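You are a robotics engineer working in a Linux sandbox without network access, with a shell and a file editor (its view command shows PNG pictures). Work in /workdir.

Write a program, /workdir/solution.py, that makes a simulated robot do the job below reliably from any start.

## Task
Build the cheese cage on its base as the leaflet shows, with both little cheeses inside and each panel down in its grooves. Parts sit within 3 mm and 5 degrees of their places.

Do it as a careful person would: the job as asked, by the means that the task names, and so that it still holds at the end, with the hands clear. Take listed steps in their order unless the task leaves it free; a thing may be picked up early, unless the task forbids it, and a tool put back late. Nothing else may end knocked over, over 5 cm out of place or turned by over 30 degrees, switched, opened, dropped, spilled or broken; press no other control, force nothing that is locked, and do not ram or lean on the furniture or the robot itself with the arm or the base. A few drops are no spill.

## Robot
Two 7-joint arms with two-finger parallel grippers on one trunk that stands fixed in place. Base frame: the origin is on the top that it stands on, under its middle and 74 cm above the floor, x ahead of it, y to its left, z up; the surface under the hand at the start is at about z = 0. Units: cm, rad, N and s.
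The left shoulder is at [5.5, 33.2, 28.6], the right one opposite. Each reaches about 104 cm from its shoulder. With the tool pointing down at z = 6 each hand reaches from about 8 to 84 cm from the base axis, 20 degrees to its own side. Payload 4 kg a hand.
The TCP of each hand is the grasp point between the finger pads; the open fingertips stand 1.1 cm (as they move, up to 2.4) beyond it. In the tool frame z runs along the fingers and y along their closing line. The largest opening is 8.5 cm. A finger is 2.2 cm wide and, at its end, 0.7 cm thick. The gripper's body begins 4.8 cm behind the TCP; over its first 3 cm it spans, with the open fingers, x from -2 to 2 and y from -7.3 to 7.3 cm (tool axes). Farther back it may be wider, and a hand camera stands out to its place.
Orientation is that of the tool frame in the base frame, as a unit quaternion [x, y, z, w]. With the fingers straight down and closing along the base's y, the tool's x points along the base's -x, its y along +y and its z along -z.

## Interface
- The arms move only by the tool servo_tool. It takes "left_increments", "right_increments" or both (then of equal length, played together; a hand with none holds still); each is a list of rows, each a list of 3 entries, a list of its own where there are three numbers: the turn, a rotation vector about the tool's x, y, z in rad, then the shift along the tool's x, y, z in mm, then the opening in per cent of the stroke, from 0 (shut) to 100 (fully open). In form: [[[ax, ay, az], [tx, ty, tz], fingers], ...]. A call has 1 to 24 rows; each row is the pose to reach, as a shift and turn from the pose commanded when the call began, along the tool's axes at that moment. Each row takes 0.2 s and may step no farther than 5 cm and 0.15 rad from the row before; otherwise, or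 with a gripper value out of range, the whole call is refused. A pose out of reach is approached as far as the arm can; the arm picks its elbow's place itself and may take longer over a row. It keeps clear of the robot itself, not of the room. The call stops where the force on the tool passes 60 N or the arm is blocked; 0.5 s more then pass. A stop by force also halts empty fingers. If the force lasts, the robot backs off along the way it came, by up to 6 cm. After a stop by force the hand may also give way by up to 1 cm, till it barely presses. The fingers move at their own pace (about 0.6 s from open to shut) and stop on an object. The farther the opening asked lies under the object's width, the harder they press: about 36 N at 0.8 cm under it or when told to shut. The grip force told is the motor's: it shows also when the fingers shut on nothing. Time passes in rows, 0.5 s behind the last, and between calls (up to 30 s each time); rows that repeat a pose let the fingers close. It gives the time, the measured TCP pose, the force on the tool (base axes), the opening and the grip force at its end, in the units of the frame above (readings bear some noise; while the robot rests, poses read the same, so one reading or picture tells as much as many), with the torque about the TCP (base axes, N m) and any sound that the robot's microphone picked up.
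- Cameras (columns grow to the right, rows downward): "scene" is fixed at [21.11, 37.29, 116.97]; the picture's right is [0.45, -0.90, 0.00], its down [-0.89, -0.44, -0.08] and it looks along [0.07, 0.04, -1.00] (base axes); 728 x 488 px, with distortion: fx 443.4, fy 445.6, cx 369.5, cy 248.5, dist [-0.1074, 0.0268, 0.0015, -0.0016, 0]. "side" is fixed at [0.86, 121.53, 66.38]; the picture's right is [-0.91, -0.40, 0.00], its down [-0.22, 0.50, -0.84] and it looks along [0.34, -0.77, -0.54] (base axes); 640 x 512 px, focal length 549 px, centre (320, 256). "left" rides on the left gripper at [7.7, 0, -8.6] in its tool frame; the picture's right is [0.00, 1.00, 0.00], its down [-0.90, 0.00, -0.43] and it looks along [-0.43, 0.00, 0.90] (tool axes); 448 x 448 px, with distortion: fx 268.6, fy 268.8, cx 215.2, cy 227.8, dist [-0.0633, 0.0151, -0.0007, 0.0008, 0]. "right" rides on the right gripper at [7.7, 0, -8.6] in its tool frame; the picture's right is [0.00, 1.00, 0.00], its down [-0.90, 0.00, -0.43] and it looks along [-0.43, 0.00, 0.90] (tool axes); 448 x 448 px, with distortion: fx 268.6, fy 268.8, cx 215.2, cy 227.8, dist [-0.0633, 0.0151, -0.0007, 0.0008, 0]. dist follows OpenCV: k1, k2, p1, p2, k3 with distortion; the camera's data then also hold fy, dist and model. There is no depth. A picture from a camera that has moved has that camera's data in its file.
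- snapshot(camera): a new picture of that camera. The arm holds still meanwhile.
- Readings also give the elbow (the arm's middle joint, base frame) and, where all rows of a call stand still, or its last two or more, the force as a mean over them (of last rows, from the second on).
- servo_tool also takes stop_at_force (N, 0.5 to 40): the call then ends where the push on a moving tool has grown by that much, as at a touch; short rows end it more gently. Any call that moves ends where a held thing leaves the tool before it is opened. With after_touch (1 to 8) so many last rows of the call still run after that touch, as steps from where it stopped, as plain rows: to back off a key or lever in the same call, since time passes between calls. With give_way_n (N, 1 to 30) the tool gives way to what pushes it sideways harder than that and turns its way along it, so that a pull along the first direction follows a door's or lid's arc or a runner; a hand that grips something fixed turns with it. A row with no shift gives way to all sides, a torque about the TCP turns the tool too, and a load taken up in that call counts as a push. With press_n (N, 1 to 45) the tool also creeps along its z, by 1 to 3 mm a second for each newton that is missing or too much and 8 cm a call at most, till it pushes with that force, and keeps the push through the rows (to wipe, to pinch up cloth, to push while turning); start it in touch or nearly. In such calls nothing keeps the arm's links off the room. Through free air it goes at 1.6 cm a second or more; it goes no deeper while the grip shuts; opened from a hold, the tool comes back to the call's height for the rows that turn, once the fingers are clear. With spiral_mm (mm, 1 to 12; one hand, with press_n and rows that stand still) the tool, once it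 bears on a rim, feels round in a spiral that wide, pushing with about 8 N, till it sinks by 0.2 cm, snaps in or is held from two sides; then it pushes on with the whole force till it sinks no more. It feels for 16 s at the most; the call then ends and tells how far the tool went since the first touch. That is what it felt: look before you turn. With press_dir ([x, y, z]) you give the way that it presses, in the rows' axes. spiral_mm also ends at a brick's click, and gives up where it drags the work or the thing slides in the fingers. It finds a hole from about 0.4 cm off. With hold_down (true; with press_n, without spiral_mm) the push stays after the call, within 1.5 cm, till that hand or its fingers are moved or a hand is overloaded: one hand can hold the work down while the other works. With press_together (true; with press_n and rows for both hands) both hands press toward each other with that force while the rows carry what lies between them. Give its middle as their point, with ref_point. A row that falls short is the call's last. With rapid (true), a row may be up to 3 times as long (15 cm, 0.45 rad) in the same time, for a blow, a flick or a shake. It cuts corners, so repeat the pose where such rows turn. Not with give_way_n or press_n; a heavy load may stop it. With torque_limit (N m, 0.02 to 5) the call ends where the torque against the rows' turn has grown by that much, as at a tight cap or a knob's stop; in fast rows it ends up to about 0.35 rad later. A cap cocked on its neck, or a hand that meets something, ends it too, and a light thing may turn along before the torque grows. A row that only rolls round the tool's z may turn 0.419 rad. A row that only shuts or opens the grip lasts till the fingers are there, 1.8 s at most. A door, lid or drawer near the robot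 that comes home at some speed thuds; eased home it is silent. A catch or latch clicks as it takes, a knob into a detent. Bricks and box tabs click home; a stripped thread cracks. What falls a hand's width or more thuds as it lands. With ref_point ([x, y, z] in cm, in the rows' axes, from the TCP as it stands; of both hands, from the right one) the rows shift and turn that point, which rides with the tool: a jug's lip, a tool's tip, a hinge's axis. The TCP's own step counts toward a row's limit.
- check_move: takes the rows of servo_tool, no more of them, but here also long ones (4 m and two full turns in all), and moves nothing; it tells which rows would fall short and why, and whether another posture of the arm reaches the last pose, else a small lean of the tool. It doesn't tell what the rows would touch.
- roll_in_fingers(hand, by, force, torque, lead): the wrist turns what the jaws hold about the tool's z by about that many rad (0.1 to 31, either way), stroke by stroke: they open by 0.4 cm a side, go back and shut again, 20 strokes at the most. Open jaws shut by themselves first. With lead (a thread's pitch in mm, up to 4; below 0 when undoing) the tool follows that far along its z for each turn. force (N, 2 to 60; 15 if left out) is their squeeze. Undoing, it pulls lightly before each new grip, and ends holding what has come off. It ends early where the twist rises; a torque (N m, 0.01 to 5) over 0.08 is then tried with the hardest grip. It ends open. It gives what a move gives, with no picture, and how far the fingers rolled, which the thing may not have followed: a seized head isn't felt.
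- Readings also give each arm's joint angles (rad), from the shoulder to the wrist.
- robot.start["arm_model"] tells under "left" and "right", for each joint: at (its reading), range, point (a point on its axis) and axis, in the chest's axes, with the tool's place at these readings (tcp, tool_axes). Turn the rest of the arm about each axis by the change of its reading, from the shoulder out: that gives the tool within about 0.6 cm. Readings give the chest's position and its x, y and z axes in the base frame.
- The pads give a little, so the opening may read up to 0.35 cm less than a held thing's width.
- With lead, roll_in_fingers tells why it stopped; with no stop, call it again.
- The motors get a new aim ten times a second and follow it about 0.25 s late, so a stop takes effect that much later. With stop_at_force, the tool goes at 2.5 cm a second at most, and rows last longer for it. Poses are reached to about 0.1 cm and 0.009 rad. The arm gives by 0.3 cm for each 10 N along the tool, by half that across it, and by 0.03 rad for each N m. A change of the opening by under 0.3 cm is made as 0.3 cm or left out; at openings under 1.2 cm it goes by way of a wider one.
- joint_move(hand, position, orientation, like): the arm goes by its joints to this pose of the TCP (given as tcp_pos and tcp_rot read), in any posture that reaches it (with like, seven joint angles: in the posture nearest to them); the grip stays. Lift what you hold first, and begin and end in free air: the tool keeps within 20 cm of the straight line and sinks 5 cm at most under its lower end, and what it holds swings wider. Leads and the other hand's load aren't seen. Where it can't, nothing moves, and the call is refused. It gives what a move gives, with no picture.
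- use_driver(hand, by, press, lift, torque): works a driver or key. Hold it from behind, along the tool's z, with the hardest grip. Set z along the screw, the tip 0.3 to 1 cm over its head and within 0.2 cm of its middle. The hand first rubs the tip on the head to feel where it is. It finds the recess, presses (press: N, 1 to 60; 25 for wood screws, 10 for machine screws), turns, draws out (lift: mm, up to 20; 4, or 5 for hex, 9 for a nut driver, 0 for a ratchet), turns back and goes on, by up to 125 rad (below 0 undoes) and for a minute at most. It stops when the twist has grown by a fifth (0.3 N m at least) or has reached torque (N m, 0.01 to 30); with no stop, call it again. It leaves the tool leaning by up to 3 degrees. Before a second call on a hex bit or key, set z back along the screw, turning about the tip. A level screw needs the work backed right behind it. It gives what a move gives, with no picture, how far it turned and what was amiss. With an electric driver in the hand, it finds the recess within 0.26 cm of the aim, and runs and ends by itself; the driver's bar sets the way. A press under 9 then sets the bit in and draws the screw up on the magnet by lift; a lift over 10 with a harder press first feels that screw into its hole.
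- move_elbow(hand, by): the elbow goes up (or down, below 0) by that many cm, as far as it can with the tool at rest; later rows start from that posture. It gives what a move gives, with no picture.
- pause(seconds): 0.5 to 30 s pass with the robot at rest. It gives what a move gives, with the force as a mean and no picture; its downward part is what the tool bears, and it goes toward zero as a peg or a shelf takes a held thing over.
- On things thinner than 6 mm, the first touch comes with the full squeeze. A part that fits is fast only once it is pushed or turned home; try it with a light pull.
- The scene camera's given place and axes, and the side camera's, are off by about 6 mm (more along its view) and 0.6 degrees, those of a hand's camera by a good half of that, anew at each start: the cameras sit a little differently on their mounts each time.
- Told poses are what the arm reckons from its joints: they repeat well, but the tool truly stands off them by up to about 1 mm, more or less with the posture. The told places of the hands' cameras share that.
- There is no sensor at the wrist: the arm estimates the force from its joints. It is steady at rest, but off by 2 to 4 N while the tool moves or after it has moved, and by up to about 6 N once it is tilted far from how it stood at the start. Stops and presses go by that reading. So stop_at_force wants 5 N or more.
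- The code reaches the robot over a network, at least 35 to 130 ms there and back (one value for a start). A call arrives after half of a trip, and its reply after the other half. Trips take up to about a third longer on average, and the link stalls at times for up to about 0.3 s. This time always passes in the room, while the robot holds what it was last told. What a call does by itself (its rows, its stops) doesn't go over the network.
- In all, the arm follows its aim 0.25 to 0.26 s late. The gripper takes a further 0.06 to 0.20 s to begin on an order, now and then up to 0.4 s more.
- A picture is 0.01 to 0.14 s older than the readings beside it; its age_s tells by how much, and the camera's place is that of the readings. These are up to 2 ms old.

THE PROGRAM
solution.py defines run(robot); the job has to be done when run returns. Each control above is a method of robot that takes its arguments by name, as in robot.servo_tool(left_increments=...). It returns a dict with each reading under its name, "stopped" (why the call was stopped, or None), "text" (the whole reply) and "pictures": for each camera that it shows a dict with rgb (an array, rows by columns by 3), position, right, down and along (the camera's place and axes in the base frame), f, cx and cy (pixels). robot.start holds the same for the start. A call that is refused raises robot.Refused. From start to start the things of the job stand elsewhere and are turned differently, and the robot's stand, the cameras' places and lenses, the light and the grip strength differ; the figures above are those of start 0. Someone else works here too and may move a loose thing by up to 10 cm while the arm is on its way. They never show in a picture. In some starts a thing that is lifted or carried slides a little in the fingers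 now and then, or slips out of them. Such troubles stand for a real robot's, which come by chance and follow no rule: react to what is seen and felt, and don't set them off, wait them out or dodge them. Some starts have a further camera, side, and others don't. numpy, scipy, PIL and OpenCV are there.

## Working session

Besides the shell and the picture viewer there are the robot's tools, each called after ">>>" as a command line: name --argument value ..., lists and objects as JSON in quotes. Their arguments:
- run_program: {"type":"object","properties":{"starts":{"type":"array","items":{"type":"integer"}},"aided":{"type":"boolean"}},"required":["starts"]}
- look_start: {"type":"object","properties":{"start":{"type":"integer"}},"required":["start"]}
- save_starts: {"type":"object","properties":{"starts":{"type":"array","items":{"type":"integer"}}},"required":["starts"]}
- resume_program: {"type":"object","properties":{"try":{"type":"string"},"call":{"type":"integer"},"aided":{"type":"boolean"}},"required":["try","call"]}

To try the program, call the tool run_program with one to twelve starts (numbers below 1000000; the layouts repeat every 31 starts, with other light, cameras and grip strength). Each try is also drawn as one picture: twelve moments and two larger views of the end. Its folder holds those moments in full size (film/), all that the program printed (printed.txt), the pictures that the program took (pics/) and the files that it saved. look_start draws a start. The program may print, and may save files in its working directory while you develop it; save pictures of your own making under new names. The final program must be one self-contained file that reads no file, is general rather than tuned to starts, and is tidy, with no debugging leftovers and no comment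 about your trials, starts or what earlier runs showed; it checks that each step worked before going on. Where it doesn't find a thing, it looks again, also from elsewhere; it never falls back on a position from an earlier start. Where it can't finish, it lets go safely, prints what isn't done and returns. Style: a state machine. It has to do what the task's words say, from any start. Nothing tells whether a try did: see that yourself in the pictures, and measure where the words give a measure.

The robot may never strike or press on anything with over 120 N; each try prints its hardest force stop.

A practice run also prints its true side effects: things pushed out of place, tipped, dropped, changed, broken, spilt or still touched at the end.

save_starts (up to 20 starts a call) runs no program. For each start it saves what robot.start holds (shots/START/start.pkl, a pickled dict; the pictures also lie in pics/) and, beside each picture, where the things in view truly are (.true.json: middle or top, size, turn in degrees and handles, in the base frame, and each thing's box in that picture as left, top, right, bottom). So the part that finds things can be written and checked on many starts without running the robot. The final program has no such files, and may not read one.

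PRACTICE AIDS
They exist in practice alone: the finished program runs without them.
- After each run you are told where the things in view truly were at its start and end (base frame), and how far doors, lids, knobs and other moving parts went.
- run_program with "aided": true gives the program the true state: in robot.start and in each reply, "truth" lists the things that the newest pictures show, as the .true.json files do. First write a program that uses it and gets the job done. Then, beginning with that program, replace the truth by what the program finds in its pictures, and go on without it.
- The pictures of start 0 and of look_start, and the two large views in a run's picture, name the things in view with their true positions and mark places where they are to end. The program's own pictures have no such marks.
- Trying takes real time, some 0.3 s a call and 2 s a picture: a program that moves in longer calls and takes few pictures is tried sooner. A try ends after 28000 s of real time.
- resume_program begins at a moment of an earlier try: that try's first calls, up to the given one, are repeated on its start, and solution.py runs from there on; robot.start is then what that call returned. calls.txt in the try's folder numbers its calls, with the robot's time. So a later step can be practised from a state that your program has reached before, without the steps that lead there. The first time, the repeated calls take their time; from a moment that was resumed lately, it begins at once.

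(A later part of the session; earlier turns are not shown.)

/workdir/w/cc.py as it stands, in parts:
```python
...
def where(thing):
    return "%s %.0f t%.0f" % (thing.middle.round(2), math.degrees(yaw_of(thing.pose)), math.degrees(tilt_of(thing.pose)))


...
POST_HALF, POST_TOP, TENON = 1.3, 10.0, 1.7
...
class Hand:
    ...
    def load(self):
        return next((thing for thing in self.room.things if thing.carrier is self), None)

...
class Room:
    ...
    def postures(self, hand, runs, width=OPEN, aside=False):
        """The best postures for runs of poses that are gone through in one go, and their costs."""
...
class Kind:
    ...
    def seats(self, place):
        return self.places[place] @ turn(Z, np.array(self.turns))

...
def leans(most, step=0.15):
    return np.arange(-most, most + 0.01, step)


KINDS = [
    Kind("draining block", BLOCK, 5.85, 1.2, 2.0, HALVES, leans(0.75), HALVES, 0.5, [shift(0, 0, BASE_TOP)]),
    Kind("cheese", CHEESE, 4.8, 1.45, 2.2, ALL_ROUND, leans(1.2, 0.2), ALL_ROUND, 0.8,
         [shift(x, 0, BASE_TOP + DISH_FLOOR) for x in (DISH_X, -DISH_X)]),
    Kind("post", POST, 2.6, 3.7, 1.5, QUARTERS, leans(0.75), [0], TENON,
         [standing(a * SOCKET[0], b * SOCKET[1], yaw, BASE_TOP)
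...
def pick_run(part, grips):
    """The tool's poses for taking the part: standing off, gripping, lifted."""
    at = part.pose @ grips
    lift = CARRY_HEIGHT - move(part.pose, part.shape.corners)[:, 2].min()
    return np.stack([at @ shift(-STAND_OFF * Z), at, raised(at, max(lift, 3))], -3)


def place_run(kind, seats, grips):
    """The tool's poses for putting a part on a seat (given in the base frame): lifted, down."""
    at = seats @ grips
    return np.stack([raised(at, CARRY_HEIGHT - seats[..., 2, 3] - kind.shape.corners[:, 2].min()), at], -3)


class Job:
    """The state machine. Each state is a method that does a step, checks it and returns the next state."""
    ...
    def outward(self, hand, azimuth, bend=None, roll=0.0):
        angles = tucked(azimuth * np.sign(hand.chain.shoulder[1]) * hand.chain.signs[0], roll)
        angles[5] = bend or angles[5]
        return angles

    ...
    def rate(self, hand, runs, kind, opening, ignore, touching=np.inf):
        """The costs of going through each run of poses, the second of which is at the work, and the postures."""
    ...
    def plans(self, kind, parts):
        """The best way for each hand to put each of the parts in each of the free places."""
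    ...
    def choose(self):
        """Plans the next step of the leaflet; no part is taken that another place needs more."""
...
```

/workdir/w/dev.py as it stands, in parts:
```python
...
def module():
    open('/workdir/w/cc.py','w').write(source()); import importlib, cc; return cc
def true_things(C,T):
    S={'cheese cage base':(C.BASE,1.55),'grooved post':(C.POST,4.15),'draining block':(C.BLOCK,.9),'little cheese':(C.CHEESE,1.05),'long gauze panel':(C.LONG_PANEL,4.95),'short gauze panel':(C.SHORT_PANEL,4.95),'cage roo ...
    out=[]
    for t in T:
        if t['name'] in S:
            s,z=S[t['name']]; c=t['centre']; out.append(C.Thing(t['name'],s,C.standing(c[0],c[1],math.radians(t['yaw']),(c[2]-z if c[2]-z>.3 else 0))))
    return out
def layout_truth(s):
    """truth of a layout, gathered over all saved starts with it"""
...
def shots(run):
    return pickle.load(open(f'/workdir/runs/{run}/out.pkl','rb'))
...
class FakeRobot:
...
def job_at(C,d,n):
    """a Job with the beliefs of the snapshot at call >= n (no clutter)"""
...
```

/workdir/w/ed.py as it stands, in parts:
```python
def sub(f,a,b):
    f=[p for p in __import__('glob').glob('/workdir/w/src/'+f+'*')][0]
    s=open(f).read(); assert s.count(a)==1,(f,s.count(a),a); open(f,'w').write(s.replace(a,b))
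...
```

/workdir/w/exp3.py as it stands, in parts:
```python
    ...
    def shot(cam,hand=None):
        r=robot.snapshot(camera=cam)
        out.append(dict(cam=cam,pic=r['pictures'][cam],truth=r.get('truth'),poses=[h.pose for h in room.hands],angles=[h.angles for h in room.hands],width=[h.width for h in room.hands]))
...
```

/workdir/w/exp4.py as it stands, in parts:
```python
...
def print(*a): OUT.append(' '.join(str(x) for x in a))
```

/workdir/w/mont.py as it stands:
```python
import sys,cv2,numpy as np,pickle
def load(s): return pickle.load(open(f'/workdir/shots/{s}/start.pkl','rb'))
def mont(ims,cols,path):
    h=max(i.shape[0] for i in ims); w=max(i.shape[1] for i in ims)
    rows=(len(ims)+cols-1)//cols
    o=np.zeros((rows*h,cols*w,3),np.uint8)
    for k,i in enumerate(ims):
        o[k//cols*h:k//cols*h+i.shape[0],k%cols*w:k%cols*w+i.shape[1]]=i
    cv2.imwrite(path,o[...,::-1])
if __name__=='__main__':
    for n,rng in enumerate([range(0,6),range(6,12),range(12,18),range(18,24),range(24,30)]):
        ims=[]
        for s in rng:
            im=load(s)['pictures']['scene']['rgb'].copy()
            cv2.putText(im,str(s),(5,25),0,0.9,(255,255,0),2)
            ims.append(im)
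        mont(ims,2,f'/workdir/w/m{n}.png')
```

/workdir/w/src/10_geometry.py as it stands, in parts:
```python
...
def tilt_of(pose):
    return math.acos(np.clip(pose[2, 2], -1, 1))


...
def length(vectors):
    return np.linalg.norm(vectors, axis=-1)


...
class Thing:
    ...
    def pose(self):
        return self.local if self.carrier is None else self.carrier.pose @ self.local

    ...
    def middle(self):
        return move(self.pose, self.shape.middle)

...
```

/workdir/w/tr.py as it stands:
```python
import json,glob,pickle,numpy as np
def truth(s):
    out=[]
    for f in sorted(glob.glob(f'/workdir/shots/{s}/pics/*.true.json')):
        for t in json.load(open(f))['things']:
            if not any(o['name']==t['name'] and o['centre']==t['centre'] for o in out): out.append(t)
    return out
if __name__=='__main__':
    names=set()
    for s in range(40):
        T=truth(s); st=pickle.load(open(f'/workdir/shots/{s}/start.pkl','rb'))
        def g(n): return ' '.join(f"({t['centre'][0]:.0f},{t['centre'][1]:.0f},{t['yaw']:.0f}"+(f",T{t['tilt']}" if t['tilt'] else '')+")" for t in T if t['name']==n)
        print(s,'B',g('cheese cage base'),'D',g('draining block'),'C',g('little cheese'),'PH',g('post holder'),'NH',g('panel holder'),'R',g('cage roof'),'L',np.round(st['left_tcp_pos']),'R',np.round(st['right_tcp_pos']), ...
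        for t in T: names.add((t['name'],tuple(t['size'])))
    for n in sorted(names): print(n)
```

```bash
cd /workdir/w; cat exp4.py mk.py dev.py t27.py lg.sh ed.py; ls ../runs | tail -30
```

```text
# ---- dev only: keep all views, compare with the truth in aided runs
import pickle, time, io, os, re, sys, builtins
KEEP, STATES, BIG, OUT = [], {}, [], []
NAMES = {'cheese cage base': BASE, 'grooved post': POST, 'draining block': BLOCK, 'little cheese': CHEESE, 'long gauze panel': LONG_PANEL, 'short gauze panel': SHORT_PANEL, 'cage roof': ROOF, 'post holder': POST_HOLDER, 'panel holder': PANEL_HOLDER}
CONST = {**{('shape', n): s for n, s in NAMES.items()}, **{('kind', k.name): k for k in KINDS}}
class Pick(pickle.Pickler):
    def persistent_id(self, o):
        if isinstance(o, type) and o.__name__ in globals() and globals()[o.__name__] is o and o.__module__ == Job.__module__: return ('class', o.__name__)
        if isinstance(o, Spy): return ('robot', 0)
        if isinstance(o, (Shape, Kind)):
            for k, v in CONST.items():
                if v is o: return k
        if isinstance(o, np.ndarray) and o.nbytes > 100000:
            if not any(b is o for b in BIG): BIG.append(o)
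            return ('big', [b is o for b in BIG].index(True))
def unpick(data, big, spy):
    class U(pickle.Unpickler):
        def persistent_load(self, k): return globals()[k[1]] if k[0] == 'class' else spy if k[0] == 'robot' else big[k[1]] if k[0] == 'big' else CONST[tuple(k)]
    return U(io.BytesIO(data)).load()
class Spy:
    def __init__(self, robot):
        self.r = robot; self.start = robot.start; self.Refused = robot.Refused; self.job = None; self.n = 0; self.said = set(); self.state = ''; self.carries = 0
    def drop(self, k, share):
        h = self.job.hand; q = h.angles + share * (np.array(k['like']) - h.angles); g = h.chain.forward(q)[2]
        self.r.joint_move(hand=h.side, position=listed(g[:3, 3]), orientation=listed(Rotation.from_matrix(g[:3, :3]).as_quat()), like=listed(q))
        for f in (min(100, 100 * (h.width + .6) / 8.5), 0): r = self.r.servo_tool(**{h.side + '_increments': [[[0, 0, 0], [0, 0, 0], f]] * 4})
        self.n += 2; r['stopped'] = 'the held thing left the tool (injected)'
        return r
    def __getattr__(self, name):
        def call(**k):
            self.n += 1
            if name == 'joint_move' and self.state == 'carry' and self.carries in DROP: r = self.drop(k, DROP.pop(self.carries))
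            else:
                try: r = getattr(self.r, name)(**k)
                except self.Refused as e:
                    self.n -= 1; print('  refused', name, str(e)[:60]); raise
            if r.get('stopped') and 'as much as was asked' not in r['stopped']: print('   !! call', self.n, name, r['stopped'][:70])
            for line in r['text'].split('\n'):
                if 'sound' in line.lower() or 'thud' in line.lower(): print('   !! call', self.n, line[:150])
            if name == 'snapshot':
                job = self.job
                KEEP.append(dict(n=self.n, state=self.state, cam=k['camera'], pic=r['pictures'][k['camera']], truth=r.get('truth'), poses=[h.pose for h in job.room.hands], angles=[h.angles for h in job.room.hands],
                                 width=[h.width for h in job.room.hands], mounts=[(h.mount.local, h.mount.table_hue) for h in job.room.hands], things=[(t.name, [n for n in NAMES if NAMES[n] is t.shape][0], t.pose, t.carrier in job.room.hands) for t in job.things]))
                for t in r.get('truth') or []:
                    mine = [o for o in job.things if o.shape is NAMES.get(t['name'])]
                    if mine:
                        o = min(mine, key=lambda o: length(o.middle - t['centre'])); e = np.array(t['centre']) - o.middle
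                        key = (t['name'], tuple(t['centre']))
                        if (length(e) > 1.5 or (o.carrier in job.room.hands and length(e) > 0.4)) and key not in self.said:
                            self.said.add(key); print('   ?? call', self.n, t['name'], t['centre'], t['yaw'], t['tilt'], 'err', e, 'HELD' if o.carrier in job.room.hands else '')
            return r
        return call
_log = log
def log(*a):
    if a[0].startswith('['):
        a = a + ('call %d' % SPY.n,); SPY.state = a[0][1:-1]; SPY.carries += SPY.state == 'lift'
        if not SPY.job.views:
            f = io.BytesIO(); Pick(f).dump(SPY.job); STATES.setdefault(SPY.n, (SPY.state, f.getvalue()))
    _log(*a)
def run(robot):
    global SPY, DROP
    SPY = spy = Spy(robot); t = time.process_time(); start = int(re.findall(r'start(\d+)', os.getcwd())[-1]) if 'start' in os.getcwd() else -1
    DROP = dict(globals().get('DROPS', {}).get(start, {}))
    if 'RESUME' in globals():
        d = pickle.load(open('/workdir/runs/%s/out.pkl' % RESUME[0], 'rb')); name, data = d['states'][RESUME[1]]
        job = unpick(data, d['big'], spy); spy.n = RESUME[1]; spy.start = d['start']; KEEP.extend(s for s in d['shots'][:15]); del d
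        for k, v in vars(Job(spy)).items(): vars(job).setdefault(k, v)
        def survey():
            del job.survey; return getattr(job, name)
        job.survey = survey
        if 'HOOK' in globals(): exec(HOOK)
    else: job = Job(spy)
    spy.job = job
    try: job.run()
    except Exception:
        import traceback; OUT.append('CRASH ' + ' / '.join(l.strip() for l in traceback.format_exc().split('\n')[-5:] if '^' not in l)); OUT.append('  ' + traceback.format_exc())
    finally:
        pickle.dump(dict(start=dict(spy.start), shots=KEEP, states=STATES, big=BIG), open('out.pkl', 'wb'))
        text = '\n'.join(OUT); open('log.txt', 'w').write(text)
        _print('placed', len(job.filled), 'misses', sum(l.startswith('[back_off]') for l in OUT), 'cpu %.0f' % (time.process_time() - t), '|', ' | '.join(l.strip()[:100] for l in OUT if not l.startswith(('[', '  ')) or l.startswith('   ') and not (l.startswith('   ??') and 'HELD' in l))[:500])
_print = builtins.print
def print(*a): OUT.append(' '.join(str(x) for x in a))
from dev import *
open('/workdir/solution.py','w').write(source()+open('exp4.py').read()+'\n'+'\n'.join(sys.argv[1:])+'\n')
"""offline helpers"""
import sys,glob,json,pickle,os,types,numpy as np,cv2,math
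sys.path.insert(0,'/workdir/w')
from mont import mont,load
from tr import truth
np.set_printoptions(precision=3,suppress=True,linewidth=170)
def source(pat='[0-8]*.py'): return ''.join(open(f).read() for f in sorted(glob.glob('/workdir/w/src/'+pat)))
def module():
    open('/workdir/w/cc.py','w').write(source()); import importlib, cc; return cc
def true_things(C,T):
    S={'cheese cage base':(C.BASE,1.55),'grooved post':(C.POST,4.15),'draining block':(C.BLOCK,.9),'little cheese':(C.CHEESE,1.05),'long gauze panel':(C.LONG_PANEL,4.95),'short gauze panel':(C.SHORT_PANEL,4.95),'cage roof':(C.ROOF,2.65),'post holder':(C.POST_HOLDER,1.2),'panel holder':(C.PANEL_HOLDER,1.1)}
    out=[]
    for t in T:
        if t['name'] in S:
            s,z=S[t['name']]; c=t['centre']; out.append(C.Thing(t['name'],s,C.standing(c[0],c[1],math.radians(t['yaw']),(c[2]-z if c[2]-z>.3 else 0))))
    return out
def layout_truth(s):
    """truth of a layout, gathered over all saved starts with it"""
    out=[]
    for d in glob.glob('/workdir/shots/*'):
        k=int(os.path.basename(d))
        if k%31==s%31:
            for t in truth(k):
                if not any(o['name']==t['name'] and np.linalg.norm(np.subtract(o['centre'],t['centre']))<1 for o in out): out.append(t)
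    for holder,kids,z in (('post holder','grooved post',1.2),('panel holder','gauze panel',1.1)):
        k=[t for t in out if kids in t['name']]
        if not any(t['name']==holder for t in out) and len(k)==4:
            c=np.mean([t['centre'] for t in k],0); out.append(dict(name=holder,centre=[c[0],c[1],z],yaw=k[0]['yaw'],tilt=0))
    return out
def surveys():
    return sorted(glob.glob('/workdir/runs/01[01]_start*/out.pkl'),key=lambda p:int(p.split('start')[1].split('/')[0]))
def survey_truth(d):
    out=[]
    for s in d['shots']:
        for t in s['truth'] or []:
            if not any(o['name']==t['name'] and np.linalg.norm(np.subtract(o['centre'],t['centre']))<1 for o in out): out.append(t)
    for holder,kids,z in (('post holder','grooved post',1.2),('panel holder','gauze panel',1.1)):
        k=[t for t in out if kids in t['name']]
        if not any(t['name']==holder for t in out) and len(k)==4:
            c=np.mean([t['centre'] for t in k],0); out.append(dict(name=holder,centre=[c[0],c[1],z],yaw=k[0]['yaw'],tilt=0))
    return out
def survey_views(C,d,cams=('scene','left','right')):
    mounts=dict(mounts_of(C,d),scene=C.Mount(C.told_pose(d['start']['pictures']['scene']))); V=[]
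    chains=[C.Chain(d['start']['arm_model'][h],d['start']['chest position']) for h in ('left','right')]
    for s in d['shots']:
        if s['cam'] not in cams: continue
        k={'left':0,'right':1}.get(s['cam'])
        bl=[] if k is None else [C.Thing('g',C.hand_shape(8.5),s['poses'][k])]
        balls=[C.MAST]
        for j,ch in enumerate(chains):
            *links,tool=ch.balls(s['angles'][j]); balls+=links+[ch.column]+([] if j==k else [C.carry_balls(tool,C.hand_balls(8.5))])
        bl.append(C.Balls(np.vstack(balls)))
        v=C.View(s['pic'],np.eye(4) if k is None else s['poses'][k],mounts[s['cam']],bl); v.cam=s['cam']; v.shot=s; V.append(v)
    for c,m in mounts.items():
        vs=[v for v in V if v.cam==c]
        if vs: m.learn_hue(vs)
    return V,mounts
def shots(run):
    return pickle.load(open(f'/workdir/runs/{run}/out.pkl','rb'))
def NAMES(C): return {'cheese cage base': C.BASE, 'grooved post': C.POST, 'draining block': C.BLOCK, 'little cheese': C.CHEESE, 'long gauze panel': C.LONG_PANEL, 'short gauze panel': C.SHORT_PANEL, 'cage roof': C.ROOF, 'post holder': C.POST_HOLDER, 'panel holder': C.PANEL_HOLDER}
def mounts_of(C,d):
    """finger-calibrated mounts of a recorded run"""
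    if 'M' not in d:
        d['M']={}
        for k,cam in enumerate(('left','right')):
            st=d['start']; p=C.shift(st[cam+'_tcp_pos']); p[:3,:3]=C.Rotation.from_quat(st[cam+'_tcp_rot']).as_matrix()
            m=C.Mount(np.linalg.inv(p)@C.told_pose(st['pictures'][cam])); m.first=m.local
            V=[C.View(s['pic'],s['poses'][k],m,[C.Thing('g',C.hand_shape(8.5),s['poses'][k])]) for s in d['shots'] if s['cam']==cam][:6]
            if V: m.share=C.find_seat(V); m.learn_hue(V)
            d['M'][cam]=m
    return d['M']
def replay(C,d,n):
    """view and believed things at the snapshot with call number >= n"""
    s=next(s for s in d['shots'] if s['n']>=n and s['cam']!='scene'); k={'left':0,'right':1}.get(s['cam'])
    v=C.View(s['pic'],s['poses'][k],mounts_of(C,d)[s['cam']],[C.Thing('g',C.hand_shape(round(s['width'][k],1)),s['poses'][k])]); v.shot=s; v.tool=s['poses'][k]; v.width=s['width'][k]
    T=[]
    for name,kind,pose,held in s['things']:
        t=C.Thing(name,NAMES(C)[kind],pose); t.held=held; t.kind=kind; T.append(t)
    return v,T
def true_of(v,t):
    c=[o for o in v.shot['truth'] or [] if o['name']==t.kind]
    return min(c,key=lambda o:np.linalg.norm(t.middle-o['centre'])) if c else None
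class FakeRobot:
    class Refused(Exception): pass
    def __init__(self,d): self.start=d['start']
def job_at(C,d,n):
    """a Job with the beliefs of the snapshot at call >= n (no clutter)"""
    job=C.Job(FakeRobot(d)); v,T=replay(C,d,n); s=v.shot; job.lost=[]
    for k,h in enumerate(job.room.hands):
        h.pose=h.aim=s['poses'][k]; h.angles=s['angles'][k]; h.width=h.opening=s['width'][k]; h.mount=mounts_of(C,d)[h.side]
    job.room.things=T; job.base=next(t for t in T if t.shape is C.BASE); job.hand=job.room.hands[s['cam']=='right']
    for t in T:
        if t.held: t.hand_to(min(job.room.hands,key=lambda h:np.linalg.norm(h.pose[:3,3]-t.middle)))
    job.room.unseen=job.room.clutter
    return job,v
from dev import *
import time
C=module()
for run,n in (('017_start141',71),('017_start141',118),('017_start142',143),('017_start142',197),('017_start143',322),('017_start143',230),('017_start149',107)):
    d=shots(run); job,v=job_at(C,d,n); job.park=lambda h:None; T=job.things
    for k in C.KINDS:
        for i,p in enumerate(k.places):
            for t in T:
                if t.shape is k.shape and C.length(t.pose[:3,3]-(job.base.pose@p)[:3,3])<1: job.filled[k,i]=t
    t=time.process_time(); print(run,n,len(job.filled),end=''); job.choose(); print('   cpu %.1f'%(time.process_time()-t))
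#!/bin/bash
# lg.sh RUN FROM_CALL TO_CALL
awk -v a=${2:-0} -v b=${3:-9999} '/^\[/{c=$NF} c>=a && c<=b && !/options/ {sub(/^ +/," "); sub(/ call /," "); printf "%s%s", (substr($0,1,1)=="[" && $0 !~ /^\[(release|verify|lift|grasp|insert)/) ? "\n" : " ", substr($0,1,150)} END{print ""}' /workdir/runs/$1/log.txt
def sub(f,a,b):
    f=[p for p in __import__('glob').glob('/workdir/w/src/'+f+'*')][0]
    s=open(f).read(); assert s.count(a)==1,(f,s.count(a),a); open(f,'w').write(s.replace(a,b))
def cut(f,start,end,new):
    """replace from start up to (not including) end"""
    f=[p for p in __import__('glob').glob('/workdir/w/src/'+f+'*')][0]
    s=open(f).read(); assert s.count(start)==1,(f,s.count(start),start); i=s.index(start); j=s.index(end,i+1) if end else len(s); open(f,'w').write(s[:i]+new+s[j:])
013_start126
013_start128
014_start124
015_start124
015_start125
015_start128
016_start129
016_start130
016_start131
016_start132
016_start134
016_start136
016_start138
016_start140
017_start141
017_start142
017_start143
017_start144
017_start145
017_start146
017_start147
017_start148
017_start149
017_start150
018_start145
019_start144
020_start144
021_start144
022_start144
023_start144
```

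```bash
cd /workdir/w; cat > t28.py <<'E'
from dev import *
import time
C=module()
for run,n in (('017_start141',71),('017_start141',118),('017_start142',120),('017_start142',143),('017_start142',170),('017_start142',197),('017_start143',322),('017_start143',230),('017_start149',107)):
    d=shots(run); job,v=job_at(C,d,n); job.park=lambda h:None; T=job.things
    for k in C.KINDS:
        for i,p in enumerate(k.places):
            for t in T:
                if t.shape is k.shape and t.carrier is None and C.length(t.pose[:3,3]-(job.base.pose@p)[:3,3])<1: job.filled[k,i]=t
    t=time.process_time(); print(run,n,v.shot['n'],v.shot['state'] if 'state' in v.shot else '',len(job.filled),[x.name for x in T if x.carrier],end='')
    try: job.choose()
    except C.Trouble as e: print(e)
    print('   cpu %.1f'%(time.process_time()-t))
E
python3 t28.py; ./lg.sh 017_start142 100 260 | cut -c1-220
```

```text
017_start141 71 71  1 []  plan left cheese [81.95  2.3   1.05] -0 t0 cost 1.64 lean 0.60
   cpu 0.6
017_start141 118 118  2 []  plan left cheese [96.18 -3.73  1.05] 0 t0 cost 3.02 lean 1.00
   cpu 0.6
017_start142 120 128  3 []  plan left post [19.62 66.64  6.54] -104 t0 cost 0.23 lean 0.15
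   cpu 0.3
017_start142 143 143  3 ['post']  plan left post [34.07 36.47 11.28] 169 t0 cost 0.06 lean 0.15
   cpu 0.3
017_start142 170 173  5 []  plan left post [15.15 49.16  6.54] -104 t0 cost 1.10 lean 0.60
   cpu 0.2
017_start142 197 198  6 []there is no way to put a post in place
   cpu 0.1
017_start143 322 323  10 []  plan left short panel [27.82 10.74  5.6 ] 0 t0 cost 3.39 lean 0.75
   cpu 0.1
017_start143 230 236  7 []  plan left long panel [27.89  1.93  5.6 ] 0 t0 cost 0.40 lean 0.30
   cpu 0.1
017_start149 107 107  2 []  plan right cheese [ 93.61 -17.23   1.05] -0 t0 cost 1.81 lean 0.80
   cpu 0.6

[choose] cheese 101  plan left cheese [ 37.38 -15.63   1.05] -60 t1 cost 0.69 lean 0.40
[approach] cheese 102  sight (0.95 70)  at [ 37.37 -15.61   1.05] -60 t1 off 0.03 [grasp] cheese 105  sight (0.83 99)  at [ 37.36 -15.57   1.05] -60 t1 off 0.05  shut 4.52 [-0.6 -1.7 -1.2] None [lift] cheese 109  lifted 
[carry] cheese 112
[align] cheese 115  held 4.52 0.80 [-0.02  0.01 -0.   -0.  ] slid 0.03  base (0.90 570) [ 0.02 -0.04 -0.  ] [insert] cheese 117  down [-0.02  0.01  0.06] [-1.9 -1.9 -0.1] True 4.49 [release] cheese 123 [verify] cheese 12
[choose] cheese 128  plan left post [18.14 60.83  6.54] -104 t0 cost 0.23 lean 0.15
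[approach] post 129  sight (0.94 393)  part (0.96 70)  at [18.1  60.82  6.54] -104 t0 off 0.05 [grasp] post 132  sight (0.87 452)  part (0.94 97)  at [18.08 60.83  6.54] -104 t0 off 0.02  shut 2.60 [-0.4 -1.1  0.5] None 
[carry] post 139
[align] post 141  held 2.60 0.92 [-0.01  0.03 -0.   -0.  ] slid 0.02  base (0.92 408) [ 0.01  0.   -0.  ] [insert] post 143  down [ 0.02  0.   -0.04] [-1.8 -1.3  0.1] True 2.60 [release] post 145 [verify] post 148  verif
[choose] post 150  plan left post [19.55 66.63  6.54] -104 t0 cost 0.30 lean 0.15
[approach] post 151  sight (0.92 391)  part (0.96 79)  at [19.52 66.62  6.54] -104 t0 off 0.03 [grasp] post 154  sight (0.93 384)  part (0.98 134)  at [19.54 66.61  6.54] -104 t0 off 0.02  shut 2.60 [ 0.  -0.8 -0.4] None
[carry] post 162
[align] post 164  held 2.60 0.90 [-0.07  0.26  0.    0.  ] slid 0.33  base (0.90 553) [-0.01 -0.    0.  ] [insert] post 166  down [ 0.01 -0.01 -0.06] [ 0.3 -1.2  0.3] True 2.60 [release] post 168 [verify] post 171  verif
[choose] post 173  plan left post [15.15 49.16  6.54] -104 t0 cost 1.09 lean 0.60
[approach] post 174  sight (0.98 254)  part (1.00 51)  at [15.13 49.18  6.54] -104 t0 off 0.03 [grasp] post 177  sight (0.95 274)  part (0.98 44)  at [15.12 49.14  6.54] -104 t0 off 0.05  shut 2.60 [ 1.4  1.  -0.8] None 
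[carry] post 185
[align] post 187  held 2.60 0.97 [-0.03 -0.05 -0.    0.  ] slid 0.03  base (0.94 777) [ 0.03 -0.   -0.  ] [insert] post 189  down [-0.02  0.04  0.  ] [ 0.6  0.3 -2. ] True 2.60 [release] post 193 [verify] post 196  verif
[choose] post 198  plan left post [16.56 54.95  6.54] -104 t0 cost 6.09 lean 0.75
[approach] post 199  sight (0.98 244)  part (0.95 68)  at [16.6  54.98  6.54] -104 t0 off 0.04 [grasp] post 202  sight (0.96 190)  part (0.94 63)  at [16.63 55.    6.54] -104 t0 off 0.04  shut 2.60 [1.3 1.1 0.6] None [li
[carry] post 209 carry: the left arm can't get there: it found no way there; nothing moved
[recover] post 210
[carry] post 210 carry: the left arm can't get there: it found no way there; nothing moved
[recover] post 211
[carry] post 211 carry: the left arm can't get there: it found no way there; nothing moved
[recover] post 212
[carry] post 212 carry: the left arm can't get there: it found no way there; nothing moved
```

```bash
cd /workdir/w; cat > t29.py <<'E'
"""plan the whole job offline on every layout"""
from dev import *
import time
C=module()
C.log=lambda *a:None
def job_for(s):
    st=pickle.load(open(f'/workdir/shots/{s}/start.pkl','rb')); job=C.Job(FakeRobot(dict(start=st))); job.lost=[]
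    T=true_things(C,layout_truth(s)); job.room.things=T
    for t in T:
        if t.shape is C.POST: t.local[2,3]=2.4
    job.base=next(t for t in T if t.shape is C.BASE); job.room.unseen=job.room.clutter; job.park=lambda h:None
    for h in job.room.hands: h.angles=job.outward(h,1.75)
    return job
if __name__=='__main__':
  for s in [int(a) for a in sys.argv[1:]] or range(31):
    job=job_for(s); out=[]; t=time.process_time()
    print(s,len(job.things),end=' ')
    try:
        while job.choose()!=job.finish:
            p=job.plan; p.part.local=job.base.pose@p.seat; job.filled[p.kind,p.place]=p.part
            out.append('%s%.1f/%.2f'%(p.hand.side[0],p.cost,math.pi-C.tilt_of(p.grip)))
    except C.Trouble as e: out.append(str(e))
    print(' '.join(out),flush=True)
E
python3 t29.py
```

```text
0 15 l1.1/0.30 l0.8/0.40 l0.9/0.40 l0.1/0.00 l0.4/0.15 l0.5/0.45 l1.4/0.45 l0.4/0.15 l0.5/0.30 l0.5/0.30 l1.2/0.60 l0.2/0.15
1 15 r1.1/0.15 r0.8/0.40 r0.8/0.20 r0.3/0.15 r0.5/0.30 r1.0/0.45 l1.2/0.00 r1.1/0.15 r0.7/0.45 r0.4/0.00 r0.3/0.00 r0.3/0.00
2 15 l1.1/0.15 l0.8/0.40 r1.5/0.40 r0.2/0.15 r0.6/0.30 l1.0/0.00 l0.4/0.00 l1.0/0.45 l1.3/0.75 l0.4/0.15 l0.5/0.30 l0.5/0.30
3 15 l1.3/0.45 l0.8/0.40 l1.4/0.60 l0.2/0.15 l0.3/0.30 l0.3/0.15 l2.4/0.75 l0.4/0.15 l0.9/0.45 l0.4/0.30 l0.4/0.30 l0.2/0.15
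4 15 r1.2/0.30 r0.9/0.40 l1.9/0.60 l0.2/0.00 l0.3/0.00 l0.4/0.00 l0.5/0.00 l1.1/0.45 l1.8/0.75 l0.4/0.15 l0.4/0.30 l0.7/0.45
5 15 r1.0/0.15 r0.8/0.40 r2.1/0.80 r0.2/0.15 r0.5/0.30 r1.0/0.45 r0.4/0.30 r0.4/0.00 r0.4/0.00 r0.3/0.00 r0.2/0.00 r0.3/0.00
6 15 l1.8/0.30 l0.9/0.40 l1.2/0.20 l0.2/0.15 l0.4/0.30 l0.9/0.45 l1.0/0.45 l0.4/0.15 l0.5/0.30 l0.4/0.15 r1.0/0.00 l0.9/0.15
7 15 r1.1/0.15 r0.8/0.40 r1.9/0.80 r0.2/0.00 r0.3/0.15 r0.5/0.15 r0.7/0.30 r0.7/0.30 r1.3/0.60 r0.3/0.00 r0.3/0.15 r0.2/0.00
8 15 l1.1/0.30 l0.8/0.40 l0.9/0.40 l0.1/0.00 l0.2/0.15 l0.2/0.00 l0.7/0.30 l0.5/0.30 l0.8/0.45 l0.6/0.30 l0.6/0.45 l0.2/0.00
9 15 l1.2/0.30 l0.8/0.40 l0.9/0.40 l0.2/0.15 l0.2/0.15 l0.3/0.15 l2.0/0.75 l0.6/0.30 l0.8/0.45 l0.8/0.45 l0.7/0.45 l0.3/0.00
10 15 r1.1/0.15 r0.8/0.40 r1.3/0.60 r0.2/0.15 r0.5/0.30 r0.9/0.45 l1.1/0.00 l0.6/0.30 l1.1/0.60 l0.3/0.00 l0.3/0.15 l0.6/0.30
11 15 r1.1/0.15 r0.8/0.40 r1.8/0.80 r0.2/0.00 r0.4/0.15 r0.6/0.30 r0.9/0.30 r0.6/0.30 l1.0/0.15 l0.4/0.00 l0.4/0.15 l0.8/0.45
12 15 l1.0/0.15 l0.9/0.40 l0.9/0.40 l0.1/0.00 l0.2/0.15 l0.4/0.30 l0.5/0.30 l0.8/0.45 l0.8/0.45 l0.6/0.30 l0.6/0.45 l0.2/0.00
13 15 r2.0/0.45 r0.8/0.40 r1.2/0.60 l0.8/0.00 l0.1/0.00 l0.3/0.15 l0.5/0.30 l0.4/0.15 l0.5/0.30 l0.5/0.30 l0.6/0.45 l0.2/0.00
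14 15 l1.1/0.15 l0.8/0.40 r1.5/0.40 r0.2/0.15 r0.5/0.30 l1.1/0.00 l0.4/0.00 l1.0/0.45 l1.5/0.75 l0.4/0.15 l0.5/0.30 l0.4/0.30
15 15 l1.1/0.15 l0.9/0.40 l1.0/0.40 l0.1/0.00 l0.3/0.15 l0.3/0.30 l0.6/0.15 l0.4/0.00 l0.4/0.15 l0.4/0.00 l0.6/0.30 l0.2/0.00
16 15 l1.0/0.15 l1.0/0.40 l1.4/0.60 l0.1/0.00 l0.1/0.15 l0.3/0.00 l0.4/0.30 l0.4/0.00 l0.3/0.00 l0.3/0.15 l0.2/0.00 l0.2/0.00
17 15 r1.1/0.15 l2.4/0.80 l3.2/1.00 l0.2/0.00 l0.3/0.00 l0.4/0.00 l0.5/0.15 r1.3/0.30 r1.2/0.60 r0.3/0.00 r0.2/0.00 r0.3/0.00
18 15 l1.3/0.45 l0.8/0.40 l1.2/0.60 l0.2/0.15 l0.5/0.15 l1.0/0.60 there is no way to put a post in place
19 15 l1.3/0.45 l0.9/0.40 l1.1/0.40 l0.2/0.15 l0.3/0.15 l1.2/0.45 l2.1/0.75 l0.5/0.30 l0.5/0.30 l0.4/0.15 l3.5/0.75 l0.3/0.15
20 15 l1.1/0.15 l0.9/0.40 l1.4/0.60 l0.2/0.00 l0.2/0.00 l0.4/0.00 l0.5/0.00 r1.1/0.15 r0.8/0.45 r0.3/0.00 r0.2/0.00 r0.3/0.00
21 15 l1.0/0.15 l0.7/0.40 l0.8/0.40 l0.1/0.00 l0.2/0.15 l0.3/0.30 l1.2/0.30 l0.6/0.30 l0.7/0.45 l0.8/0.45 l0.7/0.45 l0.2/0.00
22 15 l1.1/0.15 l1.2/0.60 r1.9/0.60 r0.3/0.15 r0.7/0.45 l1.0/0.15 l0.4/0.00 l1.0/0.45 l1.1/0.60 l0.3/0.15 l0.4/0.30 l0.8/0.45
23 15 r1.1/0.15 r0.9/0.40 r0.9/0.40 r0.2/0.15 r0.5/0.30 r0.9/0.45 l1.8/0.15 r1.1/0.15 r0.4/0.30 r0.4/0.00 r0.3/0.00 r0.3/0.00
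24 15 l1.0/0.15 l0.8/0.40 l0.9/0.40 l0.1/0.15 l0.2/0.00 l0.3/0.00 l0.5/0.30 l0.4/0.00 l0.5/0.30 l0.3/0.15 l0.3/0.15 l0.2/0.00
25 15 r1.1/0.15 r0.8/0.40 r1.7/0.80 r0.2/0.00 r0.4/0.15 r0.7/0.45 r1.1/0.30 r0.3/0.15 r0.4/0.15 r0.4/0.00 r0.3/0.00 r0.3/0.00
26 15 l1.0/0.15 l0.8/0.40 l0.9/0.40 l0.1/0.00 l0.2/0.15 l0.6/0.30 l0.7/0.30 l0.4/0.15 l0.5/0.30 l0.7/0.30 r1.2/0.30 l0.9/0.00
27 15 l1.3/0.45 l0.9/0.40 l1.2/0.60 l0.2/0.15 l0.4/0.15 l1.0/0.60 r2.1/0.75 r0.4/0.00 l1.2/0.30 l0.5/0.15 l2.6/0.75 l0.4/0.30
28 15 l1.0/0.15 l0.9/0.40 l1.3/0.60 l0.1/0.00 l0.2/0.00 l0.2/0.15 l0.4/0.00 l0.9/0.45 l0.9/0.45 l0.7/0.45 l0.7/0.45 l0.2/0.00
29 15 l1.8/0.60 l0.9/0.40 l1.1/0.40 l0.1/0.00 l0.3/0.15 l0.4/0.30 l0.6/0.30 l0.3/0.15 l0.4/0.15 l0.4/0.00 r1.1/0.15 l0.9/0.00
30 15 r1.1/0.15 r1.2/0.60 r1.8/0.80 r0.2/0.00 r0.5/0.15 r0.7/0.45 l1.1/0.00 l0.9/0.45 l1.1/0.60 l0.4/0.15 l0.5/0.30 l0.4/0.30
```

```bash
cd /workdir/w; cat > t30.py <<'E'
from t29 import *
job=job_for(18)
for t in job.things: print(t.name,C.where(t))
for _ in range(3):
    job.choose(); p=job.plan; p.part.local=job.base.pose@p.seat; job.filled[p.kind,p.place]=p.part
kind=C.KINDS[2]; parts=[t for t in job.things if t.shape is C.POST]
for p in job.plans(kind,parts): print(p.hand.side,p.part.middle.round(1),p.place,(job.base.pose@p.seat)[:2,3].round(1),'%.2f'%p.cost,'%.2f'%(math.pi-C.tilt_of(p.grip)))
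grips,lean,piv=kind.grips()
for hand in job.room.hands:
  for place in range(4):
    runs=C.place_run(kind,job.base.pose@kind.seats(place)[:,None],grips[None]).reshape(-1,2,4,4)
    put,_=job.rate(hand,runs,kind,kind.width+1,parts)
    if place in (0,1,2,3): print(hand.side,place,(job.base.pose@kind.places[place])[:2,3].round(1)); print(np.minimum(put.reshape(-1,4).T,99).round(1))
E
python3 t30.py
```

```text
cheese cage base [25.7  32.6   1.29] 168 t0
grooved post [19.6  66.6   6.54] -104 t0
grooved post [18.1  60.8   6.54] -104 t0
grooved post [16.6  55.    6.54] -104 t0
grooved post [15.1  49.2   6.54] -104 t0
draining block [34.2 54.3  0.9] 85 t0
little cheese [37.3   7.7   1.05] -72 t0
little cheese [ 37.4  -15.7    1.05] 156 t0
long gauze panel [22.3  2.3  5.6] 0 t0
long gauze panel [22.3  6.7  5.6] 0 t0
short gauze panel [22.4 11.1  5.6] 0 t0
short gauze panel [22.4 15.5  5.6] 0 t0
cage roof [55.2  62.    2.65] -18 t0
post holder [17.3  57.9   1.19] -104 t0
panel holder [22.3   8.9   1.09] 0 t0
left [19.6 66.6  6.5] 0 [34.1 36.4] 0.19 0.15
left [19.6 66.6  6.5] 1 [19.6 39.5] 1.20 0.60
left [19.6 66.6  6.5] 3 [31.8 25.7] 0.49 0.15
left [18.1 60.8  6.5] 0 [34.1 36.4] 0.19 0.15
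left [18.1 60.8  6.5] 1 [19.6 39.5] 1.07 0.60
left [18.1 60.8  6.5] 3 [31.8 25.7] 0.49 0.15
left [16.6 55.   6.5] 0 [34.1 36.4] 0.28 0.15
left [16.6 55.   6.5] 1 [19.6 39.5] 1.42 0.60
left [16.6 55.   6.5] 3 [31.8 25.7] 0.52 0.30
left [15.1 49.2  6.5] 0 [34.1 36.4] 0.70 0.30
left [15.1 49.2  6.5] 1 [19.6 39.5] 1.43 0.60
left [15.1 49.2  6.5] 3 [31.8 25.7] 0.89 0.30
left 0 [34.1 36.4]
[[ 0.   0.   0.   0.   0.   0.1  0.9 99.  99.  99.  99. ]
 [ 0.   0.   0.   0.   0.   0.1  0.3  0.4  0.5  0.5  0.5]
 [99.  99.  99.  99.   1.   0.2  0.1  0.1  0.1  0.1  0.1]
 [ 0.4  0.5  0.5  0.4  0.3  0.1  0.   0.   0.   0.   0. ]]
left 1 [19.6 39.5]
[[ 0.   0.3  0.8 99.  99.  99.  99.  99.  99.  99.  99. ]
 [99.  99.  99.  99.  99.  99.  99.  99.   0.7  0.2  0.1]
 [99.  99.  99.  99.  99.  99.  99.  99.   0.8  0.3  0.1]
 [ 0.   0.1  0.5  1.4 99.  99.  99.  99.  99.  99.  99. ]]
left 2 [17.3 28.8]
[[99.  99.  99.  99.  99.  99.  99.  99.  99.   1.6  0.7]
 [99.  99.  99.  99.  99.  99.  99.  99.  99.  99.  99. ]
 [ 0.   0.2  0.9 99.  99.  99.  99.  99.  99.  99.  99. ]
 [99.  99.  99.  99.  99.  99.  99.  99.  99.  99.  99. ]]
left 3 [31.8 25.7]
[[99.   0.   0.   0.1  0.2  0.3  0.3  0.3  0.2  0.1  0.1]
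 [ 0.   0.   0.   0.   0.   0.3  1.5 99.  99.  99.  99. ]
 [ 0.   0.1  0.2  0.3  0.3  0.3  0.2  0.1  0.   0.   0.1]
 [99.  99.  99.  99.  99.  99.   0.6  0.4  0.2  0.2  0.4]]
right 0 [34.1 36.4]
[[99.  99.  99.  99.  99.  99.  99.  99.  99.  99.  99. ]
 [99.  99.  99.  99.  99.  99.  99.   0.2  0.   0.   0.1]
 [99.  99.  99.  99.  99.  99.  99.  99.  99.  99.  99. ]
 [ 0.1  0.   0.1  0.3 99.  99.  99.  99.  99.  99.  99. ]]
right 1 [19.6 39.5]
[[99.  99.  99.  99.  99.  99.  99.   0.5  0.9  2.  99. ]
 [99.  99.  99.  99.  99.  99.  99.  99.  99.  99.  99. ]
 [99.   2.1  1.1  1.  99.  99.  99.  99.  99.  99.  99. ]
 [99.  99.  99.  99.  99.  99.  99.  99.  99.  99.  99. ]]
right 2 [17.3 28.8]
[[99.  99.  99.  99.  99.  99.  99.  99.   2.3  0.1  0. ]
 [99.  99.  99.  99.  99.  99.  99.  99.  99.  99.  99. ]
 [ 0.   0.   0.   0.   0.   1.  99.  99.  99.  99.  99. ]
 [99.  99.  99.  99.  99.  99.  99.  99.  99.  99.  99. ]]
right 3 [31.8 25.7]
[[99.   0.   0.   0.1  0.1  0.1 99.  99.  99.  99.  99. ]
 [99.  99.  99.   0.9  0.1  0.   0.   0.   0.  99.  99. ]
 [99.  99.  99.  99.  99.   0.   0.   0.   0.   0.   0.1]
 [99.  99.   0.   0.   0.   0.   0.1  0.9 99.  99.  99. ]]
```

>>> look_start --start 18

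```text
clock: 0.0
left_tcp_pos: [16.99, 66.26, 32.21]
left_tcp_rot: [0.0, 1.0, 0.0, 0.0]
left_contact_force: [0.0, 0.0, 0.0]
left_ft_torque: [0.0, 0.0, 0.0]
left_width: 8.51
left_gripper_force: 0.1
left_joint angles: [-0.894, 0.101, 0.408, 1.709, -0.042, 1.339, -1.833]
left_elbow: [8.39, 36.89, 70.37]
right_tcp_pos: [37.59, 1.67, 29.3]
right_tcp_rot: [0.0, 1.0, 0.0, 0.0]
right_contact_force: [0.0, 0.0, 0.0]
right_ft_torque: [0.0, 0.0, 0.0]
right_width: 8.51
right_gripper_force: 0.1
right_joint angles: [0.815, 0.398, -0.021, 1.401, 0.009, 1.342, 2.304]
right_elbow: [17.6, -21.49, 67.4]
chest position: [-0.01, -0.01, 28.57]
chest axes: [[1.0, -0.0004, 0.0], [0.0004, 1.0, 0.0], [0.0, 0.0, 1.0]]
pictures: runs/024_start18/pics/000_scene.png, runs/024_start18/pics/000_right.png, runs/024_start18/pics/000_left.png, runs/024_start18/pics/000_side.png
```

View /workdir/runs/024_start18/pics/000_scene.png

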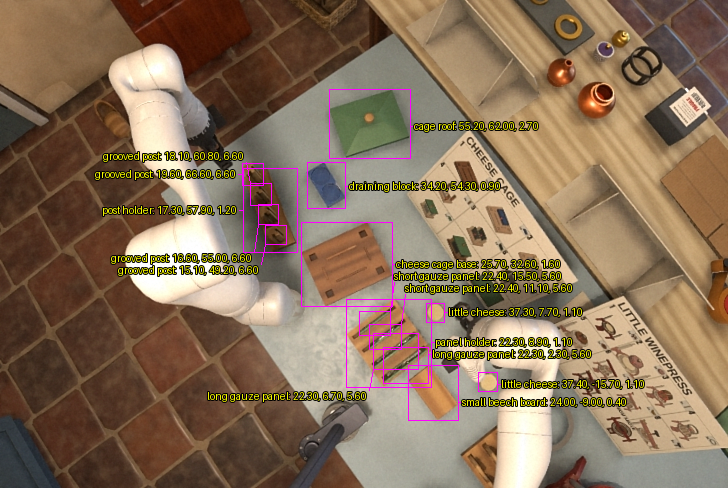

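```bash
cd /workdir/w; cat > t30.py <<'E'
from t29 import *
job=job_for(18)
for _ in range(3):
    job.choose(); p=job.plan; p.part.local=job.base.pose@p.seat; job.filled[p.kind,p.place]=p.part
kind=C.KINDS[2]; parts=[t for t in job.things if t.shape is C.POST]
grips,lean,piv=kind.grips()
for alone in (0,1):
 for hand in job.room.hands:
  for part in parts:
    runs=C.pick_run(part,grips)
    ign=parts if alone else [part]
    take,_=job.rate(hand,runs,kind,kind.width+kind.spare,ign)
    a,c=job.room.postures(hand,runs,aside=True)
    if np.isfinite(c).any():
        print(alone,hand.side,part.middle.round(1)); print(np.c_[np.minimum(take.reshape(-1,4).T,99).round(1)[[0,2]],np.minimum(c.reshape(-1,4).T,99).round(1)[[0,2]]])
E
python3 t30.py
```

```text
0 left [19.6 66.6  6.5]
[[ 1.1  0.1  0.   0.   0.   0.   0.   0.4 99.  99.  99.   1.1  0.1  0.   0.   0.   0.   0.   0.4 99.  99.  99. ]
 [99.  99.  99.   0.6  0.3  0.2  0.2  0.2  0.2  0.4  1.4 99.  99.  99.   0.6  0.3  0.2  0.2  0.2  0.2  0.4  1.4]]
0 left [18.1 60.8  6.5]
[[ 0.7  0.   0.   0.   0.   0.   0.6 99.  99.  99.  99.   0.2  0.   0.   0.   0.   0.   0.6 99.  99.  99.  99. ]
 [99.  99.  99.  99.   0.9  0.6  0.3  0.2  0.2  0.2  0.9 99.  99.  99.  99.   0.9  0.6  0.3  0.2  0.2  0.2  0.4]]
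0 left [16.6 55.   6.5]
[[99.  99.   0.3  0.   0.1  0.8 99.  99.  99.  99.  99.   0.   0.   0.   0.   0.1  0.8 99.  99.  99.  99.  99. ]
 [99.  99.  99.  99.  99.   1.7  0.6  0.3  0.2  0.2  0.7 99.  99.  99.  99.  99.   1.7  0.6  0.3  0.2  0.2  0.2]]
0 left [15.1 49.2  6.5]
[[99.  99.   0.3  0.3  1.2 99.  99.  99.  99.  99.  99.   0.   0.   0.   0.3  1.2 99.  99.  99.  99.  99.  99. ]
 [99.  99.  99.  99.  99.  99.   2.5  0.8  0.4  0.2  0.7 99.  99.  99.  99.  99.  99.   2.5  0.8  0.4  0.2  0.2]]
1 left [19.6 66.6  6.5]
[[ 1.1  0.1  0.   0.   0.   0.   0.   0.4 99.  99.  99.   1.1  0.1  0.   0.   0.   0.   0.   0.4 99.  99.  99. ]
 [99.  99.  99.   0.6  0.3  0.2  0.2  0.2  0.2  0.4  1.4 99.  99.  99.   0.6  0.3  0.2  0.2  0.2  0.2  0.4  1.4]]
1 left [18.1 60.8  6.5]
[[ 0.2  0.   0.   0.   0.   0.   0.6 99.  99.  99.  99.   0.2  0.   0.   0.   0.   0.   0.6 99.  99.  99.  99. ]
 [99.  99.  99.  99.   0.9  0.6  0.3  0.2  0.2  0.2  0.4 99.  99.  99.  99.   0.9  0.6  0.3  0.2  0.2  0.2  0.4]]
1 left [16.6 55.   6.5]
[[ 0.   0.   0.   0.   0.1  0.8 99.  99.  99.  99.  99.   0.   0.   0.   0.   0.1  0.8 99.  99.  99.  99.  99. ]
 [99.  99.  99.  99.  99.   1.7  0.6  0.3  0.2  0.2  0.2 99.  99.  99.  99.  99.   1.7  0.6  0.3  0.2  0.2  0.2]]
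1 left [15.1 49.2  6.5]
[[ 0.   0.   0.   0.3  1.2 99.  99.  99.  99.  99.  99.   0.   0.   0.   0.3  1.2 99.  99.  99.  99.  99.  99. ]
 [99.  99.  99.  99.  99.  99.   2.5  0.8  0.4  0.2  0.2 99.  99.  99.  99.  99.  99.   2.5  0.8  0.4  0.2  0.2]]
```

```bash
cd /workdir/w; python3 - <<'E'
from ed import *
sub('70','QUARTERS, leans(0.75), [0], TENON','QUARTERS, leans(1.2), [0], TENON')
E
python3 t29.py 18 27 3 9 19; cat > t30.py <<'E'
from t29 import *
job=job_for(18)
for _ in range(3):
    job.choose(); p=job.plan; p.part.local=job.base.pose@p.seat; job.filled[p.kind,p.place]=p.part
kind=C.KINDS[2]; parts=[t for t in job.things if t.shape is C.POST]
grips,lean,piv=kind.grips()
hand=job.room.hands[0]
runs=C.place_run(kind,job.base.pose@kind.seats(2)[:,None],grips[None]).reshape(-1,2,4,4)
put,_=job.rate(hand,runs,kind,kind.width+1,parts); a,c=job.room.postures(hand,runs,aside=True)
print(np.minimum(put.reshape(-1,4).T,99).round(1)); print(np.minimum(c.reshape(-1,4).T,99).round(1))
for part in parts:
    take,_=job.rate(hand,C.pick_run(part,grips),kind,kind.width+kind.spare,[part]); print(part.middle); print(np.minimum(take.reshape(-1,4).T,99).round(1))
E
python3 t30.py
```

```text
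18 15 l1.3/0.45 l0.8/0.40 l1.2/0.60 l0.2/0.15 l0.5/0.30 l1.2/0.60 l4.2/1.05 l0.6/0.30 l0.6/0.30 l0.5/0.15 l3.0/0.75 l0.4/0.30
27 15 l1.3/0.45 l0.9/0.40 l1.2/0.60 l0.2/0.15 l0.4/0.15 l1.0/0.60 r2.1/0.75 r0.4/0.00 l1.2/0.30 l0.5/0.15 l2.6/0.75 l0.4/0.30
3 15 l1.3/0.45 l0.8/0.40 l1.4/0.60 l0.1/0.00 l0.3/0.30 l0.5/0.15 l2.4/0.75 l0.4/0.15 l0.9/0.45 l0.4/0.30 l0.4/0.30 l0.2/0.15
9 15 l1.2/0.30 l0.8/0.40 l0.9/0.40 l0.2/0.15 l0.2/0.15 l0.3/0.15 l2.0/0.75 l0.6/0.30 l0.8/0.45 l0.8/0.45 l0.7/0.45 l0.3/0.00
19 15 l1.3/0.45 l0.9/0.40 l1.1/0.40 l0.2/0.15 l0.3/0.15 l1.2/0.45 l2.1/0.75 l0.5/0.30 l0.5/0.30 l0.4/0.15 l3.5/0.75 l0.3/0.15
[[99.  99.  99.  99.  99.  99.  99.  99.  99.  99.  99.  99.   1.6  0.7  0.3  0.2  0.3]
 [99.  99.  99.  99.  99.  99.  99.  99.  99.  99.  99.  99.  99.  99.  99.  99.  99. ]
 [99.   0.   0.   0.   0.2  0.9 99.  99.  99.  99.  99.  99.  99.  99.  99.  99.  99. ]
 [99.  99.  99.  99.  99.  99.  99.  99.  99.  99.  99.  99.  99.  99.   2.4  1.3  1.6]]
[[99.  99.  99.  99.  99.  99.  99.  99.  99.  99.  99.  99.   1.6  0.7  0.3  0.2  0.3]
 [ 0.8  1.2  2.3 99.  99.  99.  99.  99.  99.  99.  99.  99.  99.  99.  99.  99.  99. ]
 [ 0.1  0.   0.   0.   0.2  0.9 99.  99.  99.  99.  99.  99.  99.  99.  99.  99.  99. ]
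 [99.  99.  99.  99.  99.  99.  99.  99.  99.  99.  99.  99.  99.  99.   2.4  1.3  0.9]]
[19.6  66.6   6.54]
[[99.  99.  99.   1.1  0.1  0.   0.   0.   0.   0.   0.4 99.  99.  99.  99.  99.  99. ]
 [ 0.2  0.5 99.  99.  99.  99.  99.  99.  99.  99.  99.  99.  99.  99.   0.8  0.4  0.2]
 [99.  99.  99.  99.  99.  99.   0.6  0.3  0.2  0.2  0.2  0.2  0.4  1.4 99.  99.  99. ]
 [ 0.1  0.4  0.8 99.  99.  99.  99.  99.  99.  99.  99.  99.  99.  99.  99.   0.5  0.2]]
[18.1  60.8   6.54]
[[99.  99.  99.   0.7  0.   0.   0.   0.   0.   0.6 99.  99.  99.  99.  99.  99.  99. ]
 [ 0.3  0.9 99.  99.  99.  99.  99.  99.  99.  99.  99.  99.  99.  99.  99.   0.9  0.3]
 [99.  99.  99.  99.  99.  99.  99.   0.9  0.6  0.3  0.2  0.2  0.2  0.9 99.  99.  99. ]
 [ 0.3  0.9 99.  99.  99.  99.  99.  99.  99.  99.  99.  99.  99.  99.  99.   0.9  0.3]]
[16.6  55.    6.54]
[[99.  99.  99.  99.  99.   0.3  0.   0.1  0.8 99.  99.  99.  99.  99.  99.  99.  99. ]
 [ 0.3  0.9 99.  99.  99.  99.  99.  99.  99.  99.  99.  99.  99.  99.  99.   0.9  0.3]
 [99.  99.  99.  99.  99.  99.  99.  99.   1.7  0.6  0.3  0.2  0.2  0.7 99.  99.  99. ]
 [ 0.3  0.9 99.  99.  99.  99.  99.  99.  99.  99.  99.  99.  99.  99.  99.   0.9  0.4]]
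[15.1  49.2   6.54]
[[99.  99.  99.  99.  99.   0.3  0.3  1.2 99.  99.  99.  99.  99.  99.  99.  99.  99. ]
 [ 0.2  0.9  1.9 99.  99.  99.  99.  99.  99.  99.  99.  99.  99.  99.  99.   0.5  0.2]
 [99.  99.  99.  99.  99.  99.  99.  99.  99.   2.5  0.8  0.4  0.2  0.7 99.  99.  99. ]
 [ 0.2  0.5 99.  99.  99.  99.  99.  99.  99.  99.  99.  99.  99.  99.   1.9  1.   0.3]]
```

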